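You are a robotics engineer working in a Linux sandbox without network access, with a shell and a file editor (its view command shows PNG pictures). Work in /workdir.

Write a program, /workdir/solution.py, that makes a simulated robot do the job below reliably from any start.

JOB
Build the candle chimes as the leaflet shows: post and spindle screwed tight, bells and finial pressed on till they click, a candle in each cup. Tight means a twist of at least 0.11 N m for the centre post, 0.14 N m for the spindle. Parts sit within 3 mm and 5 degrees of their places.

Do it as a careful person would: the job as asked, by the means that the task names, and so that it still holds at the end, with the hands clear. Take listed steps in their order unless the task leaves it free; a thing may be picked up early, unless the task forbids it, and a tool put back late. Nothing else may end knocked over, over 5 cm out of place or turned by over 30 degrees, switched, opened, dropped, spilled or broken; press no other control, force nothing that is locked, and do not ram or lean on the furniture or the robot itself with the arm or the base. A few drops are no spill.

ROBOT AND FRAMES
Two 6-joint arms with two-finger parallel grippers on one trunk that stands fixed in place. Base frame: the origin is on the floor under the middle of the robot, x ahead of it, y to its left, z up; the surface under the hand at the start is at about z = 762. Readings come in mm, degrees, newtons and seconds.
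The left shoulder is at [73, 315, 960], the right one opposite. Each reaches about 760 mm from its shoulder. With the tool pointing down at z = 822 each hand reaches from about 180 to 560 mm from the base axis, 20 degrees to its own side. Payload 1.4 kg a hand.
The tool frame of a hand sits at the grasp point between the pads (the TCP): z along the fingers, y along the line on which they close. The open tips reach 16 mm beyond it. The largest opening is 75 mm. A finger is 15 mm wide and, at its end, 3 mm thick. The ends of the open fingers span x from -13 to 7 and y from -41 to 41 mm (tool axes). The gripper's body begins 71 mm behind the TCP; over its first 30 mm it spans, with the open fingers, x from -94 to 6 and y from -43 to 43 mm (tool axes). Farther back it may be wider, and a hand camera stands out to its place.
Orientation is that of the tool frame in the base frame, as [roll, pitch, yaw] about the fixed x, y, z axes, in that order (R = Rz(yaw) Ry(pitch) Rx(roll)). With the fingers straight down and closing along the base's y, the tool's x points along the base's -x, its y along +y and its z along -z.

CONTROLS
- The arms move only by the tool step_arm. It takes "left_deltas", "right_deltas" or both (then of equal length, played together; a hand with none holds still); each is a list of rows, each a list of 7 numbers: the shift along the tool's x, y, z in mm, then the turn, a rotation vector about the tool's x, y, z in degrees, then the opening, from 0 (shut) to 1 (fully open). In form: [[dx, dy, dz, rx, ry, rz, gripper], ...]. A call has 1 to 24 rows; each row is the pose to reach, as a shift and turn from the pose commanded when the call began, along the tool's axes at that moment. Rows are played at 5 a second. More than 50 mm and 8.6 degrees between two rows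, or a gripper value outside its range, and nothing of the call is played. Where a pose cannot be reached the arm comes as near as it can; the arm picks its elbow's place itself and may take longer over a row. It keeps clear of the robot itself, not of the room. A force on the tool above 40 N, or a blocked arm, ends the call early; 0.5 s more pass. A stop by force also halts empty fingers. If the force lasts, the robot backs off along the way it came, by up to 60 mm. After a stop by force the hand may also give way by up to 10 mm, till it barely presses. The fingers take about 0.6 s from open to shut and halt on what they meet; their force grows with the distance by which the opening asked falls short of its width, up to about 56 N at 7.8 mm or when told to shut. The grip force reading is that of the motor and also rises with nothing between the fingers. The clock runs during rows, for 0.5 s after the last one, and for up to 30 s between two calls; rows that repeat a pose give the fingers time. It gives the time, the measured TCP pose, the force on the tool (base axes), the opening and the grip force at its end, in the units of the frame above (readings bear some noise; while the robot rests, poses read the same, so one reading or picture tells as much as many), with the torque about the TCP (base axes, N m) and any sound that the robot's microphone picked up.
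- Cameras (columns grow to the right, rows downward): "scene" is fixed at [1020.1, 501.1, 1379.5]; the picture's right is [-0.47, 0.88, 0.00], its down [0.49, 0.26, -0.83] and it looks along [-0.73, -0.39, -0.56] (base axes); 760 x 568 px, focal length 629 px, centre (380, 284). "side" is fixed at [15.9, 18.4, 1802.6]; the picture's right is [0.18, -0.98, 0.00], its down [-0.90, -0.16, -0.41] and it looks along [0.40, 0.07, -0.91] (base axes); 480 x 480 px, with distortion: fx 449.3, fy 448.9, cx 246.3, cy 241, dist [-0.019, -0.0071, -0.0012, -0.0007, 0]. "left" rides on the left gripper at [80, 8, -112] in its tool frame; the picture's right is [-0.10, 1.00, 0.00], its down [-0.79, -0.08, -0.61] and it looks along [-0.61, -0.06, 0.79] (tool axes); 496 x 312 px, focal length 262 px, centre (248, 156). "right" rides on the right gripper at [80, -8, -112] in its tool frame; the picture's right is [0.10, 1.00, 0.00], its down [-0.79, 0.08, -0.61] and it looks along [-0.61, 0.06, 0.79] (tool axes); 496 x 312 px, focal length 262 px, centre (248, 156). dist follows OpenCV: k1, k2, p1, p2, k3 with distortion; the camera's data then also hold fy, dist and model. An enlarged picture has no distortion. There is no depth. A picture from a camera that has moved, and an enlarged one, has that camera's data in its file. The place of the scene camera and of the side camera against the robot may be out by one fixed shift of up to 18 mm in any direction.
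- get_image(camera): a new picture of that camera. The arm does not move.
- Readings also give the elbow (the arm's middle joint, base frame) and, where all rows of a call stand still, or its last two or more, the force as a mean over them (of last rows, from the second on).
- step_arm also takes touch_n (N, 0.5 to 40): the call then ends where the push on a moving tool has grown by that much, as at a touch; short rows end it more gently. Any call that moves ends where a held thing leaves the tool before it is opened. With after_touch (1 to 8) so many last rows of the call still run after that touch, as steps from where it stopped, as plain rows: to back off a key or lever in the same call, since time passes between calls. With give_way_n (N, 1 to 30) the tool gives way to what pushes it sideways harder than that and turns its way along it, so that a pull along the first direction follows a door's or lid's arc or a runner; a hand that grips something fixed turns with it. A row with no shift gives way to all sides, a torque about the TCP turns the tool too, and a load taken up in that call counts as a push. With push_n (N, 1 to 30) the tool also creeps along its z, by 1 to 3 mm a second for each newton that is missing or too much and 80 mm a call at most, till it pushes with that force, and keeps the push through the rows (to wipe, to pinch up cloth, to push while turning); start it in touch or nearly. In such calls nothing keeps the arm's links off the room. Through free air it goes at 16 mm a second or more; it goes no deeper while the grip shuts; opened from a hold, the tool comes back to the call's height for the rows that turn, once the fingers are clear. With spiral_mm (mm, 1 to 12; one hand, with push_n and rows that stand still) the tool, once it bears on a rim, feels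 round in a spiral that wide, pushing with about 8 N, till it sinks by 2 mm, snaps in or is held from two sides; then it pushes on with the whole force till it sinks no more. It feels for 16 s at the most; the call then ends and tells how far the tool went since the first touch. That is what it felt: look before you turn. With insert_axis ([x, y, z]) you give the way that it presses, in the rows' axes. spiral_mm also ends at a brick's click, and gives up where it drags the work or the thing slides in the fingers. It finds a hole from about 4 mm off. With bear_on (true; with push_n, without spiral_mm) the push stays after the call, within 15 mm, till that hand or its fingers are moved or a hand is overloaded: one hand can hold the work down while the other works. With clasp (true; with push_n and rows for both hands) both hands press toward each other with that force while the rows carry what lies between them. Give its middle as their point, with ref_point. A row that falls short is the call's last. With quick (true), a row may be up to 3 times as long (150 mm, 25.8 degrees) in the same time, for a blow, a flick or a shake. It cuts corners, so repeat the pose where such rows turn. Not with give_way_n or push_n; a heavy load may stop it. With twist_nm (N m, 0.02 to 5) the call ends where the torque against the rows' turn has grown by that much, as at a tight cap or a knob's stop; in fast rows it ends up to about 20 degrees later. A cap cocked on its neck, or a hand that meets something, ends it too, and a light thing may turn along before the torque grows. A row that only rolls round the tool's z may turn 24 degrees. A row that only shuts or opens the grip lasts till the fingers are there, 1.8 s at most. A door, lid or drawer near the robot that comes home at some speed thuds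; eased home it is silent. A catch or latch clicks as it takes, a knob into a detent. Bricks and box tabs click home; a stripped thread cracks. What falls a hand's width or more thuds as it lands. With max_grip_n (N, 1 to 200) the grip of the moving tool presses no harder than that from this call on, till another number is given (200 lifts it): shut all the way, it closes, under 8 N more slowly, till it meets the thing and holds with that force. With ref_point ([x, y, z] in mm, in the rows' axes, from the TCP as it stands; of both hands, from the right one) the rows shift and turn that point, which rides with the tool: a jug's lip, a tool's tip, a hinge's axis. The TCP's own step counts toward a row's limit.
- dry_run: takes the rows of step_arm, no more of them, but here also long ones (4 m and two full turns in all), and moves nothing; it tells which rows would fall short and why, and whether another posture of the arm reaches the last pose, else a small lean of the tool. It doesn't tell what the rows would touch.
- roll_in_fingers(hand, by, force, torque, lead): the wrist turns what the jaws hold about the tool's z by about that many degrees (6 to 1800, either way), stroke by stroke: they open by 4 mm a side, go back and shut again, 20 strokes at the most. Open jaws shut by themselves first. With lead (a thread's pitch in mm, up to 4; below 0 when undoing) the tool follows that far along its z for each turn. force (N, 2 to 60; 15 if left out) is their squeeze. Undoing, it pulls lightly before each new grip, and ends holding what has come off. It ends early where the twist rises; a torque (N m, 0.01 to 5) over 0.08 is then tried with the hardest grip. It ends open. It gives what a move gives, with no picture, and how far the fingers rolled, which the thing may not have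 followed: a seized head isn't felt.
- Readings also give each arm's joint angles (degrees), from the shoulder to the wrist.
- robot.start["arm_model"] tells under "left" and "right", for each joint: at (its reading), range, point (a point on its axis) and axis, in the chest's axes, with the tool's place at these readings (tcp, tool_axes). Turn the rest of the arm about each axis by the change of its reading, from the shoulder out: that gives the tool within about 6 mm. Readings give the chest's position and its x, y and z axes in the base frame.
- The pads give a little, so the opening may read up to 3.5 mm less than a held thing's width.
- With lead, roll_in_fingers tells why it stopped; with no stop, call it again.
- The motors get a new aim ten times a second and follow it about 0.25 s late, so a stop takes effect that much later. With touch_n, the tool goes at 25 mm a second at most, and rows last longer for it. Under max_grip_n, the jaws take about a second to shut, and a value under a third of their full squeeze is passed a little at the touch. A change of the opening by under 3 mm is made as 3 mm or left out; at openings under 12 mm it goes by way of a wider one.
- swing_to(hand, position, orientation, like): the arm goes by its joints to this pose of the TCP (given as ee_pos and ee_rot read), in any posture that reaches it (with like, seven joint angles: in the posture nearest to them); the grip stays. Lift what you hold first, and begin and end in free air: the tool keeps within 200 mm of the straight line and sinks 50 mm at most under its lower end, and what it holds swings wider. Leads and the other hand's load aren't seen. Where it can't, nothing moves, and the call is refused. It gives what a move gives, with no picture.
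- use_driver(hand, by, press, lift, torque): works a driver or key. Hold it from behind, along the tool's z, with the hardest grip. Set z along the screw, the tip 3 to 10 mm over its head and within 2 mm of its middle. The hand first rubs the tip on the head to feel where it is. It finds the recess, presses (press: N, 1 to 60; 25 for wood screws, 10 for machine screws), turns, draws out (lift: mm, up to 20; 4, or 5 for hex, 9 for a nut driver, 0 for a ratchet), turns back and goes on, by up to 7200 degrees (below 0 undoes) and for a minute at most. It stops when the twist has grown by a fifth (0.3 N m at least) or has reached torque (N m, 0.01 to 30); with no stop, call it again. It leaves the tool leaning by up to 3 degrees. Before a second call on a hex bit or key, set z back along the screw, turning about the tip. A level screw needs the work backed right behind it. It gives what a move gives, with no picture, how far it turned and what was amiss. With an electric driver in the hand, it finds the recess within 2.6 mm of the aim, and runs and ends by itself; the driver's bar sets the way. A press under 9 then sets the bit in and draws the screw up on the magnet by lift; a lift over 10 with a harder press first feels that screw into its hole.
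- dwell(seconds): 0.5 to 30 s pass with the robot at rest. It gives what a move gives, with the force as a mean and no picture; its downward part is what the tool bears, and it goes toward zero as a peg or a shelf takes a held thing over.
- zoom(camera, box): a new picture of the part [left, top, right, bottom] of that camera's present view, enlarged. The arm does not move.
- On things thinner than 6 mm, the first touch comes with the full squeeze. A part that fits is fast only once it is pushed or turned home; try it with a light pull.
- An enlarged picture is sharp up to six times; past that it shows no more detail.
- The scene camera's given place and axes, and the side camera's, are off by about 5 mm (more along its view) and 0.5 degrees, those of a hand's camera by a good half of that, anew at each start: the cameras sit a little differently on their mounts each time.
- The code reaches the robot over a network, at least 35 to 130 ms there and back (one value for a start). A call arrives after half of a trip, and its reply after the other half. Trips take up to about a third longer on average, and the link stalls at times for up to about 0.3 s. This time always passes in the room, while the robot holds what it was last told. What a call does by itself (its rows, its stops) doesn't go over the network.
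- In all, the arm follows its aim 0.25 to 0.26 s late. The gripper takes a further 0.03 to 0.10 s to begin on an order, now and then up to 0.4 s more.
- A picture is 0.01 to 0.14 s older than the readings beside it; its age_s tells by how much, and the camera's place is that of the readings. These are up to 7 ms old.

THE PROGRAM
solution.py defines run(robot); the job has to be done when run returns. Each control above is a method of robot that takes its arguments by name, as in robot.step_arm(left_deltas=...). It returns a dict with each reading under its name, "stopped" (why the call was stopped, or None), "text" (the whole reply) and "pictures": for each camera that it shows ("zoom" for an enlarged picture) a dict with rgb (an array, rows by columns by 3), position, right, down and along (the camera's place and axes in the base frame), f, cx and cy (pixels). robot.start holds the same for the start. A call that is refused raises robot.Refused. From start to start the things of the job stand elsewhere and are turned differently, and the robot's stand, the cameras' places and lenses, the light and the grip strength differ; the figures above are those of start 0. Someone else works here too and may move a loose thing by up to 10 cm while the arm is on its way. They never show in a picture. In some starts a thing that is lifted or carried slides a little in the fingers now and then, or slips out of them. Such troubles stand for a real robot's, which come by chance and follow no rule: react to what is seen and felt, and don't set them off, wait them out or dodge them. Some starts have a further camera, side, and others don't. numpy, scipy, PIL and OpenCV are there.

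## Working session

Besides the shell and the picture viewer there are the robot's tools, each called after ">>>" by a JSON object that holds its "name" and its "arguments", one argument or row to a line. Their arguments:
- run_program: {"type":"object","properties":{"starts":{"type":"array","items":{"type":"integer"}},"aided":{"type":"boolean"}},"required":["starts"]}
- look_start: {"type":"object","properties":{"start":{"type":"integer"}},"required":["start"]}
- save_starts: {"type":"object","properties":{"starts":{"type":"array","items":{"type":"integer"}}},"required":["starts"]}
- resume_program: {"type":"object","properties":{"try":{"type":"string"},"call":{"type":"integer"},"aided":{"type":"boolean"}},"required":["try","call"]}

Start 0 reads:
time_s: 0.0
left_ee_pos: [199.2, 518.3, 979.8]
left_ee_rot: [179.4, -0.5, -179.9]
left_contact_force: [0.3, -0.5, -0.1]
left_wrist_torque: [0.0, -0.01, 0.0]
left_opening: 75.1
left_gripper_force: 0.0
left_joint angles: [-49.6, 2.7, 0.0, 102.0, 75.2, 90.8, -49.5]
left_elbow: [80.9, 324.8, 1224.0]
right_ee_pos: [272.2, -17.3, 979.6]
right_ee_rot: [179.5, 0.0, -179.8]
right_contact_force: [0.4, -0.2, -0.1]
right_wrist_torque: [0.01, 0.0, 0.04]
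right_opening: 75.1
right_gripper_force: 0.1
right_joint angles: [47.7, 24.3, 0.0, 75.1, 80.2, 89.7, 47.5]
right_elbow: [145.7, -205.0, 1200.8]
chest position: [-0.0, -0.0, 960.1]
chest axes: [[1.0, -0.0002, 0.0], [0.0002, 1.0, 0.0], [0.0, 0.0, 1.0]]
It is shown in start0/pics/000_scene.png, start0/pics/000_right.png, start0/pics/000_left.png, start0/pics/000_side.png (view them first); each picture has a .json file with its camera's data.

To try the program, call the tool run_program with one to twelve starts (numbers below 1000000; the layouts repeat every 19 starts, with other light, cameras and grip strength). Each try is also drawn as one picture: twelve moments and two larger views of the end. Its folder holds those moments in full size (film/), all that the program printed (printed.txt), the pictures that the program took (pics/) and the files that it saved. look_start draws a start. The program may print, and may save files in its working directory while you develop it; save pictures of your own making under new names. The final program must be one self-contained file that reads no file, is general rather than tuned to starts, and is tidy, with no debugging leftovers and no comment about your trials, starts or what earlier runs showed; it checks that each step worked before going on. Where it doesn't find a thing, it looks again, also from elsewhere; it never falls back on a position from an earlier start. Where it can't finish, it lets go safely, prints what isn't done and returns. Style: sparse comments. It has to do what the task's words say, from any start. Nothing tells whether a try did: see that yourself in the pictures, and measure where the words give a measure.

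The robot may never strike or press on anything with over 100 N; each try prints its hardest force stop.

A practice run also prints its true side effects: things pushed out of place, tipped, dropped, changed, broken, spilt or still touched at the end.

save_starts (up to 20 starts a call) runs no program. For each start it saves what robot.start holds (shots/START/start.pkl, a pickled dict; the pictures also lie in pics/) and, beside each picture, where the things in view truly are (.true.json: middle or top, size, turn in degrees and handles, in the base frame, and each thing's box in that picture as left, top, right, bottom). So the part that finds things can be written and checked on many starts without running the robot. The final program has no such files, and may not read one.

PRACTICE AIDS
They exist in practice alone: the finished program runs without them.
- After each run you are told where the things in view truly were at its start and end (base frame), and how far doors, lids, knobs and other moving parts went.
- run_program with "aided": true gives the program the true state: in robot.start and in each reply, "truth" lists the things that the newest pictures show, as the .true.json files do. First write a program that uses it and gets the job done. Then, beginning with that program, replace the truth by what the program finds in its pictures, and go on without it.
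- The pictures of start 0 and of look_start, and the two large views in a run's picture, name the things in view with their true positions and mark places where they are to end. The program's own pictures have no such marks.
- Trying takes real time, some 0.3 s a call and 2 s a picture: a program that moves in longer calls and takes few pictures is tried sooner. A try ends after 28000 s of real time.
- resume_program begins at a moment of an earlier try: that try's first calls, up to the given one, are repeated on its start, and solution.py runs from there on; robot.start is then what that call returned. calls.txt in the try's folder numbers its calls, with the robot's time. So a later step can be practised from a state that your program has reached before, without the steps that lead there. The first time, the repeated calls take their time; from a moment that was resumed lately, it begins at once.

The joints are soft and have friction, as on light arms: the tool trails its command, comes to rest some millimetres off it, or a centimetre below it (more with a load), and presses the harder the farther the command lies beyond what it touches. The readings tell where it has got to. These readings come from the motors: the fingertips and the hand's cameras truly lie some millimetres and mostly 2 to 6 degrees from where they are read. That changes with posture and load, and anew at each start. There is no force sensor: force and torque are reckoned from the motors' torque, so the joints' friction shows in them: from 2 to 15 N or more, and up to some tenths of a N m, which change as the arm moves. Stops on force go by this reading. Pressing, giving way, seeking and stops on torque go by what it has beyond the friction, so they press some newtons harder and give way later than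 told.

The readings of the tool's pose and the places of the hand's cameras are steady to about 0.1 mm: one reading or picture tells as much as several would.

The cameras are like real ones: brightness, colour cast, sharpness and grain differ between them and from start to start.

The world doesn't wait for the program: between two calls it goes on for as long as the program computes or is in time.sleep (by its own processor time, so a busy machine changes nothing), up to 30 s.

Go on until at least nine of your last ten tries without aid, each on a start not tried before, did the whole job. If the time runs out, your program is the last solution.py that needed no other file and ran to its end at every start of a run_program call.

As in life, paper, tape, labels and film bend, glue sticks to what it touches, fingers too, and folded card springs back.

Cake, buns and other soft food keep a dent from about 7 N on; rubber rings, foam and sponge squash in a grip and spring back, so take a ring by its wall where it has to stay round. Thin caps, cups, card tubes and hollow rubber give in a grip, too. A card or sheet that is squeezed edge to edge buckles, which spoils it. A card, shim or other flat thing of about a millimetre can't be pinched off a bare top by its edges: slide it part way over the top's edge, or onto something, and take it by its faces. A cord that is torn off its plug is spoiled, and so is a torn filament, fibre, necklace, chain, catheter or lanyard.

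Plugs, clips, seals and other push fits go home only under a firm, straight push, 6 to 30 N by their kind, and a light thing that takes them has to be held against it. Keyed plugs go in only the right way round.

```bash
cd /workdir; ls -laR . | head -50; cat start0/pics/*.json; nproc; python3 -V
```

```text
.:
total 16
drwxr-xr-x  4 agent agent 4096 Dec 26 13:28 .
drwxr-xr-x 22 root  root  4096 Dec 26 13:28 ..
drwxr-xr-x  2 agent agent 4096 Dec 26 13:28 pics
drwxr-xr-x  3 agent agent 4096 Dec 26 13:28 start0

./pics:
total 8
drwxr-xr-x 2 agent agent 4096 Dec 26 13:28 .
drwxr-xr-x 4 agent agent 4096 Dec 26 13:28 ..

./start0:
total 12
drwxr-xr-x 3 agent agent 4096 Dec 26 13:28 .
drwxr-xr-x 4 agent agent 4096 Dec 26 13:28 ..
drwxr-xr-x 2 agent agent 4096 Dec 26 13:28 pics

./start0/pics:
total 1404
drwxr-xr-x 2 agent agent   4096 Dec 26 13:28 .
drwxr-xr-x 3 agent agent   4096 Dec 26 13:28 ..
-rw-r--r-- 1 agent agent    194 Jan  1  1970 000_left.json
-rw-r--r-- 1 agent agent 237534 Jan  1  1970 000_left.png
-rw-r--r-- 1 agent agent    196 Jan  1  1970 000_right.json
-rw-r--r-- 1 agent agent 254004 Jan  1  1970 000_right.png
-rw-r--r-- 1 agent agent    196 Jan  1  1970 000_scene.json
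-rw-r--r-- 1 agent agent 596824 Jan  1  1970 000_scene.png
-rw-r--r-- 1 agent agent    272 Jan  1  1970 000_side.json
-rw-r--r-- 1 agent agent 318277 Jan  1  1970 000_side.png
{"position": [120.4, 524.6, 1092.0], "right": [0.0955, 0.9954, 0.0087], "down": [0.7929, -0.0812, 0.6039], "along": [0.6018, -0.0507, -0.797], "f": 261.6, "cx": 248.0, "cy": 156.0, "age_s": 0.1}{"position": [193.4, -26.0, 1091.1], "right": [-0.1005, 0.9949, 0.0075], "down": [0.7866, 0.0748, 0.6129], "along": [0.6092, 0.0676, -0.7901], "f": 261.6, "cx": 248.0, "cy": 156.0, "age_s": 0.087}{"position": [1020.1, 501.1, 1379.5], "right": [-0.4733, 0.8809, 0.0], "down": [0.492, 0.2643, -0.8295], "along": [-0.7307, -0.3926, -0.5585], "f": 629.0, "cx": 380.0, "cy": 284.0, "age_s": 0.103}{"position": [15.9, 18.4, 1802.6], "right": [0.1771, -0.9842, 0.0], "down": [-0.8991, -0.1618, -0.4067], "along": [0.4003, 0.072, -0.9136], "f": 449.3, "cx": 246.3, "cy": 241.0, "fy": 448.9, "dist": [-0.019, -0.0071, -0.0012, -0.0007, 0], "model": "radial", "age_s": 0.09}2
Python 3.13.15
```

View /workdir/start0/pics/000_scene.png

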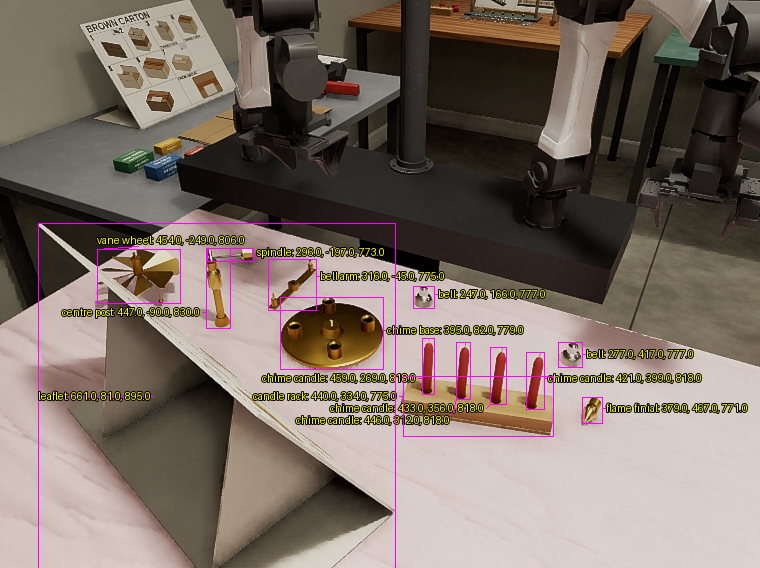

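View /workdir/start0/pics/000_right.png

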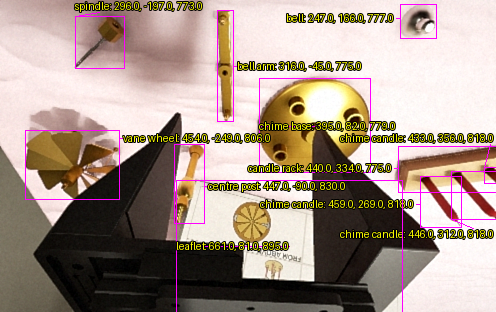

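View /workdir/start0/pics/000_left.png

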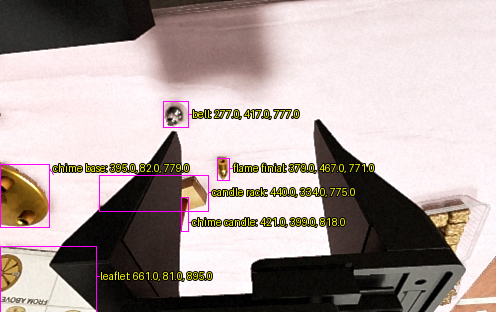

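View /workdir/start0/pics/000_side.png

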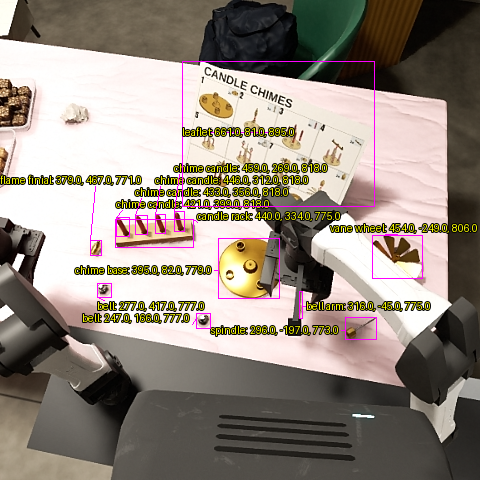

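>>> {"name": "save_starts", "arguments": {
  "starts": [0,1,2,3,4,5,6,7,8,9,10,11,12,13,14,15,16,17,18]
}}

```text
shots/0: start.pkl, pics/000_scene.true.json, pics/000_right.true.json, pics/000_left.true.json, pics/000_side.true.json
shots/1: start.pkl, pics/000_scene.true.json, pics/000_right.true.json, pics/000_left.true.json, pics/000_side.true.json
shots/2: start.pkl, pics/000_scene.true.json, pics/000_right.true.json, pics/000_left.true.json, pics/000_side.true.json
shots/3: start.pkl, pics/000_scene.true.json, pics/000_right.true.json, pics/000_left.true.json, pics/000_side.true.json
shots/4: start.pkl, pics/000_scene.true.json, pics/000_right.true.json, pics/000_left.true.json, pics/000_side.true.json
shots/5: start.pkl, pics/000_scene.true.json, pics/000_right.true.json, pics/000_left.true.json, pics/000_side.true.json
shots/6: start.pkl, pics/000_scene.true.json, pics/000_right.true.json, pics/000_left.true.json, pics/000_side.true.json
shots/7: start.pkl, pics/000_scene.true.json, pics/000_right.true.json, pics/000_left.true.json, pics/000_side.true.json
shots/8: start.pkl, pics/000_scene.true.json, pics/000_right.true.json, pics/000_left.true.json, pics/000_side.true.json
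shots/9: start.pkl, pics/000_scene.true.json, pics/000_right.true.json, pics/000_left.true.json, pics/000_side.true.json
shots/10: start.pkl, pics/000_scene.true.json, pics/000_right.true.json, pics/000_left.true.json, pics/000_side.true.json
shots/11: start.pkl, pics/000_scene.true.json, pics/000_right.true.json, pics/000_left.true.json, pics/000_side.true.json
shots/12: start.pkl, pics/000_scene.true.json, pics/000_right.true.json, pics/000_left.true.json, pics/000_side.true.json
shots/13: start.pkl, pics/000_scene.true.json, pics/000_right.true.json, pics/000_left.true.json, pics/000_side.true.json
shots/14: start.pkl, pics/000_scene.true.json, pics/000_right.true.json, pics/000_left.true.json, pics/000_side.true.json
shots/15: start.pkl, pics/000_scene.true.json, pics/000_right.true.json, pics/000_left.true.json, pics/000_side.true.json
shots/16: start.pkl, pics/000_scene.true.json, pics/000_right.true.json, pics/000_left.true.json, pics/000_side.true.json
shots/17: start.pkl, pics/000_scene.true.json, pics/000_right.true.json, pics/000_left.true.json, pics/000_side.true.json
shots/18: start.pkl, pics/000_scene.true.json, pics/000_right.true.json, pics/000_left.true.json, pics/000_side.true.json
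```

```bash
cd /workdir; cat > solution.py <<'E'
def run(robot):
    import pickle
    print(robot.start.keys())
    print(robot.start['text'])
    print(robot.start.get('truth'))
    print(robot.start['arm_model'])
    print(dir(robot))
    for box in ([180,55,380,215],[190,80,280,150],[270,100,370,170],[180,120,270,190],[260,140,360,215]):
        r=robot.zoom(camera='side',box=box)
    print(r['text'])
    for box in ([90,230,200,320],[190,230,290,340],[260,250,390,375],[400,270,500,420],[520,320,620,440]):
        r=robot.zoom(camera='scene',box=box)
    print({k:v for k,v in r['pictures']['zoom'].items() if k!='rgb'}, r['pictures']['zoom']['rgb'].shape)
E
```

```text
(no output)
```

>>> {"name": "run_program", "arguments": {
  "starts": [0],
  "aided": true
}}

```text
start 0: the program ran to its end; ended at 1 s after 10 calls; force stops 0; side effects: none; picture: runs/002_start0/film.png
truly, at the start (base frame, mm): chime base middle [395.0, 82.0, 779.0], turned 172.0 degrees; chime candle middle [421.0, 399.0, 818.0], turned -74.0 degrees; chime candle middle [433.0, 356.0, 818.0], turned -74.0 degrees; chime candle middle [446.0, 312.0, 818.0], turned -74.0 degrees; chime candle middle [459.0, 269.0, 818.0], turned -74.0 degrees; bell arm middle [316.0, -45.0, 775.0], turned 3.0 degrees; vane wheel middle [454.0, -249.0, 806.0], turned 93.0 degrees; centre post middle [447.0, -90.0, 830.0], turned -113.0 degrees; spindle middle [296.0, -197.0, 773.0], turned -92.0 degrees; bell middle [277.0, 417.0, 777.0], turned 88.0 degrees; bell middle [247.0, 166.0, 777.0], turned 32.0 degrees; flame finial middle [379.0, 467.0, 771.0], turned -7.0 degrees; candle rack middle [440.0, 334.0, 775.0], turned -74.0 degrees; leaflet middle [661.0, 81.0, 895.0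], turned -107.0 degrees
truly, at the end (base frame, mm): chime base middle [395.0, 82.0, 779.0], turned 172.0 degrees; chime candle middle [421.0, 399.0, 818.0], turned -74.0 degrees; chime candle middle [433.0, 356.0, 818.0], turned -74.0 degrees; chime candle middle [446.0, 312.0, 818.0], turned -74.0 degrees; chime candle middle [459.0, 269.0, 818.0], turned -74.0 degrees; bell arm middle [316.0, -45.0, 775.0], turned 3.0 degrees; vane wheel middle [454.0, -249.0, 806.0], turned 93.0 degrees; centre post middle [447.0, -90.0, 830.0], turned -113.0 degrees; spindle middle [296.0, -197.0, 773.0], turned -92.0 degrees; bell middle [277.0, 417.0, 777.0], turned 88.0 degrees; bell middle [247.0, 166.0, 777.0], turned 32.0 degrees; flame finial middle [379.0, 467.0, 771.0], turned -7.0 degrees; candle rack middle [440.0, 334.0, 775.0], turned -74.0 degrees; leaflet middle [661.0, 81.0, 895.0], turned -107.0 degrees
, 41.0], 'yaw': -7.0, 'tilt': 95, 'foot_top_z': [760.0, 782.0]}, {'name': 'candle rack', 'centre': [440.0, 334.0, 775.0], 'size': [190.0, 47.0, 26.0], 'yaw': -74.0, 'tilt': 0, 'foot_top_z': [762.0, 788.0]}, {'name': 'leaflet', 'centre': [661.0, 81.0, 895.0], 'size': [420.0, 193.0, 265.0], 'yaw': -107.0, 'tilt': 0, 'foot_top_z': [762.0, 1027.0]}]
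{'left': {'at': [-49.59, 2.71, 0.0, 101.99, 75.2, 90.8, -49.46], 'range': [[-148.0, 173.0], [-88.0, 118.0], [0.0, 0.0], [2.0, 175.0], [-88.0, 88.0], [2.0, 178.0], [-118.0, 118.0]], 'point': [[60.0, 300.0, -40.9], [73.0, 315.2, 0.0], [73.0, 315.2, 0.0], [81.1, 324.7, 263.7], [244.6, 516.8, 259.6], [270.3, 547.0, 185.6], [244.3, 517.2, 150.3]], 'axis': [[0.0, 0.0, -1.0], [-0.7614, 0.6483, 0.0], [0.0, 0.0, 0.0], [-0.7614, 0.6483, 0.0], [-0.7614, 0.6483, 0.0], [0.6483, 0.7614, 0.0017], [0.0095, -0.0103, 0.9999]], 'slides': [False, False, False, False, False, False, False], 'tcp': [199.1, 518.5, 19.7], 'tool_axes': [[-1.0, -0.0023, 0.0095], [-0.0022, 0.9999, 0.0103], [-0.0095, 0.0103, -0.9999]]}, 'right': {'at': [47.69, 24.29, 0.0, 75.11, 80.24, 89.69, 47.5], 'range': [[-148.0, 173.0], [-88.0, 118.0], [0.0, 0.0], [2.0, 175.0], [-88.0, 88.0], [2.0, 178.0], [-118.0, 118.0]], 'point': [[60.0, -300.0, -40.9], [73.4, -285.2, 0.0], [73.4, -285.2, 0.0], [146.5, -204.9, 240.6], [315.8, -18.9, 259.8], [342.8, 10.6, 186.1], [316.2, -18.3, 150.5]], 'axis': [[0.0, 0.0, 1.0], [-0.7395, 0.6732, 0.0], [0.0, 0.0, 0.0], [-0.7395, 0.6732, 0.0], [-0.7395, 0.6732, 0.0], [-0.6731, -0.7395, -0.0064], [0.0002, 0.0084, -1.0]], 'slides': [False, False, False, False, False, False, False], 'tcp': [272.2, -17.3, 19.5], 'tool_axes': [[-1.0, -0.0033, -0.0003], [-0.0033, 1.0, 0.0084], [0.0002, 0.0084, -1.0]]}}
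['Refused', '__class__', '__delattr__', '__dict__', '__dir__', '__doc__', '__eq__', '__firstlineno__', '__format__', '__ge__', '__getattr__', '__getattribute__', '__getstate__', '__gt__', '__hash__', '__init__', '__init_subclass__', '__le__', '__lt__', '__module__', '__ne__', '__new__', '__reduce__', '__reduce_ex__', '__repr__', '__setattr__', '__sizeof__', '__static_attributes__', '__str__', '__subclasshook__', '__weakref__', '_answer', '_n', 'start']
4.79 times; it has an f, cx and cy of its own
{'position': array([1020.1,  501.1, 1379.5]), 'right': array([-0.4733,  0.8809,  0.    ]), 'down': array([ 0.492 ,  0.2643, -0.8295]), 'along': array([-0.7307, -0.3926, -0.5585]), 'f': 2977.5, 'cx': -519.3, 'cy': -170.4, 'age_s': 0.094} (568, 760, 3)
```

```bash
cd /workdir; ls -R runs/002_start0; cat runs/002_start0/printed.txt | head -c 7000; cat runs/002_start0/calls.txt
```

```text
runs/002_start0:
calls.txt
film
film.png
pics
printed.txt
solution.py

runs/002_start0/film:
00_0s.png
01_0s.png
02_0s.png
03_0s.png
04_0s.png
05_0s.png
06_1s.png
07_1s.png
08_1s.png
09_1s.png
10_1s.png
11_1s.png

runs/002_start0/pics:
000_left.json
000_left.png
000_right.json
000_right.png
000_scene.json
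000_scene.png
000_side.json
000_side.png
001_zoom.json
001_zoom.png
002_zoom.json
002_zoom.png
003_zoom.json
003_zoom.png
004_zoom.json
004_zoom.png
005_zoom.json
005_zoom.png
006_zoom.json
006_zoom.png
007_zoom.json
007_zoom.png
008_zoom.json
008_zoom.png
009_zoom.json
009_zoom.png
010_zoom.json
010_zoom.png
dict_keys(['stopped', 'text', 'time_s', 'left_ee_pos', 'left_ee_rot', 'left_contact_force', 'left_wrist_torque', 'left_opening', 'left_gripper_force', 'left_joint angles', 'left_elbow', 'right_ee_pos', 'right_ee_rot', 'right_contact_force', 'right_wrist_torque', 'right_opening', 'right_gripper_force', 'right_joint angles', 'right_elbow', 'chest position', 'chest axes', 'truth', 'pictures', 'arm_model'])
time_s: 0.0
left_ee_pos: [199.2, 518.3, 979.8]
left_ee_rot: [179.4, -0.5, -179.9]
left_contact_force: [0.3, -0.5, -0.1]
left_wrist_torque: [0.0, -0.01, 0.0]
left_opening: 75.1
left_gripper_force: 0.0
left_joint angles: [-49.6, 2.7, 0.0, 102.0, 75.2, 90.8, -49.5]
left_elbow: [80.9, 324.8, 1224.0]
right_ee_pos: [272.2, -17.3, 979.6]
right_ee_rot: [179.5, 0.0, -179.8]
right_contact_force: [0.4, -0.2, -0.1]
right_wrist_torque: [0.01, 0.0, 0.04]
right_opening: 75.1
right_gripper_force: 0.1
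right_joint angles: [47.7, 24.3, 0.0, 75.1, 80.2, 89.7, 47.5]
right_elbow: [145.7, -205.0, 1200.8]
chest position: [-0.0, -0.0, 960.1]
chest axes: [[1.0, -0.0002, 0.0], [0.0002, 1.0, 0.0], [0.0, 0.0, 1.0]]
[{'name': 'chime base', 'centre': [395.0, 82.0, 779.0], 'size': [156.0, 156.0, 34.0], 'yaw': 172.0, 'tilt': 0, 'foot_top_z': [762.0, 796.0]}, {'name': 'chime candle', 'centre': [421.0, 399.0, 818.0], 'size': [13.0, 13.0, 100.0], 'yaw': -74.0, 'tilt': 0, 'foot_top_z': [768.0, 868.0]}, {'name': 'chime candle', 'centre': [433.0, 356.0, 818.0], 'size': [13.0, 13.0, 100.0], 'yaw': -74.0, 'tilt': 0, 'foot_top_z': [768.0, 868.0]}, {'name': 'chime candle', 'centre': [446.0, 312.0, 818.0], 'size': [13.0, 13.0, 100.0], 'yaw': -74.0, 'tilt': 0, 'foot_top_z': [768.0, 868.0]}, {'name': 'chime candle', 'centre': [459.0, 269.0, 818.0], 'size': [13.0, 13.0, 100.0], 'yaw': -74.0, 'tilt': 0, 'foot_top_z': [768.0, 868.0]}, {'name': 'bell arm', 'centre': [316.0, -45.0, 775.0], 'size': [132.0, 18.0, 26.0], 'yaw': 3.0, 'tilt': 0, 'foot_top_z': [762.0, 788.0]}, {'name': 'vane wheel', 'centre': [454.0, -249.0, 806.0], 'size': [128.0, 130.0, 88.0], 'yaw': 93.0, 'tilt': 0, 'foot_top_z': [762.0, 850.0]}, {'name': 'centre post', 'centre': [447.0, -90.0, 830.0], 'size': [24.0, 24.0, 137.0], 'yaw': -113.0, 'tilt': 0, 'foot_top_z': [762.0, 899.0]}, {'name': 'spindle', 'centre': [296.0, -197.0, 773.0], 'size': [22.0, 22.0, 80.0], 'yaw': -92.0, 'tilt': 90, 'foot_top_z': [762.0, 784.0]}, {'name': 'bell', 'centre': [277.0, 417.0, 777.0], 'size': [34.0, 34.0, 30.0], 'yaw': 88.0, 'tilt': 0, 'foot_top_z': [762.0, 792.0]}, {'name': 'bell', 'centre': [247.0, 166.0, 777.0], 'size': [34.0, 34.0, 30.0], 'yaw': 32.0, 'tilt': 0, 'foot_top_z': [762.0, 792.0]}, {'name': 'flame finial', 'centre': [379.0, 467.0, 771.0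], 'size': [19.0, 19.0, 41.0], 'yaw': -7.0, 'tilt': 95, 'foot_top_z': [760.0, 782.0]}, {'name': 'candle rack', 'centre': [440.0, 334.0, 775.0], 'size': [190.0, 47.0, 26.0], 'yaw': -74.0, 'tilt': 0, 'foot_top_z': [762.0, 788.0]}, {'name': 'leaflet', 'centre': [661.0, 81.0, 895.0], 'size': [420.0, 193.0, 265.0], 'yaw': -107.0, 'tilt': 0, 'foot_top_z': [762.0, 1027.0]}]
{'left': {'at': [-49.59, 2.71, 0.0, 101.99, 75.2, 90.8, -49.46], 'range': [[-148.0, 173.0], [-88.0, 118.0], [0.0, 0.0], [2.0, 175.0], [-88.0, 88.0], [2.0, 178.0], [-118.0, 118.0]], 'point': [[60.0, 300.0, -40.9], [73.0, 315.2, 0.0], [73.0, 315.2, 0.0], [81.1, 324.7, 263.7], [244.6, 516.8, 259.6], [270.3, 547.0, 185.6], [244.3, 517.2, 150.3]], 'axis': [[0.0, 0.0, -1.0], [-0.7614, 0.6483, 0.0], [0.0, 0.0, 0.0], [-0.7614, 0.6483, 0.0], [-0.7614, 0.6483, 0.0], [0.6483, 0.7614, 0.0017], [0.0095, -0.0103, 0.9999]], 'slides': [False, False, False, False, False, False, False], 'tcp': [199.1, 518.5, 19.7], 'tool_axes': [[-1.0, -0.0023, 0.0095], [-0.0022, 0.9999, 0.0103], [-0.0095, 0.0103, -0.9999]]}, 'right': {'at': [47.69, 24.29, 0.0, 75.11, 80.24, 89.69, 47.5], 'range': [[-148.0, 173.0], [-88.0, 118.0], [0.0, 0.0], [2.0, 175.0], [-88.0, 88.0], [2.0, 178.0], [-118.0, 118.0]], 'point': [[60.0, -300.0, -40.9], [73.4, -285.2, 0.0], [73.4, -285.2, 0.0], [146.5, -204.9, 240.6], [315.8, -18.9, 259.8], [342.8, 10.6, 186.1], [316.2, -18.3, 150.5]], 'axis': [[0.0, 0.0, 1.0], [-0.7395, 0.6732, 0.0], [0.0, 0.0, 0.0], [-0.7395, 0.6732, 0.0], [-0.7395, 0.6732, 0.0], [-0.6731, -0.7395, -0.0064], [0.0002, 0.0084, -1.0]], 'slides': [False, False, False, False, False, False, False], 'tcp': [272.2, -17.3, 19.5], 'tool_axes': [[-1.0, -0.0033, -0.0003], [-0.0033, 1.0, 0.0084], [0.0002, 0.0084, -1.0]]}}
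['Refused', '__class__', '__delattr__', '__dict__', '__dir__', '__doc__', '__eq__', '__firstlineno__', '__format__', '__ge__', '__getattr__', '__getattribute__', '__getstate__', '__gt__', '__hash__', '__init__', '__init_subclass__', '__le__', '__lt__', '__module__', '__ne__', '__new__', '__reduce__', '__reduce_ex__', '__repr__', '__setattr__', '__sizeof__', '__static_attributes__', '__str__', '__subclasshook__', '__weakref__', '_answer', '_n', 'start']
4.79 times; it has an f, cx and cy of its own
{'position': array([1020.1,  501.1, 1379.5]), 'right': array([-0.4733,  0.8809,  0.    ]), 'down': array([ 0.492 ,  0.2643, -0.8295]), 'along': array([-0.7307, -0.3926, -0.5585]), 'f': 2977.5, 'cx': -519.3, 'cy': -170.4, 'age_s': 0.094} (568, 760, 3)
1 0.1 s zoom
2 0.1 s zoom
3 0.2 s zoom
4 0.3 s zoom
5 0.3 s zoom
6 0.4 s zoom
7 0.4 s zoom
8 0.5 s zoom
9 0.6 s zoom
10 0.7 s zoom
```

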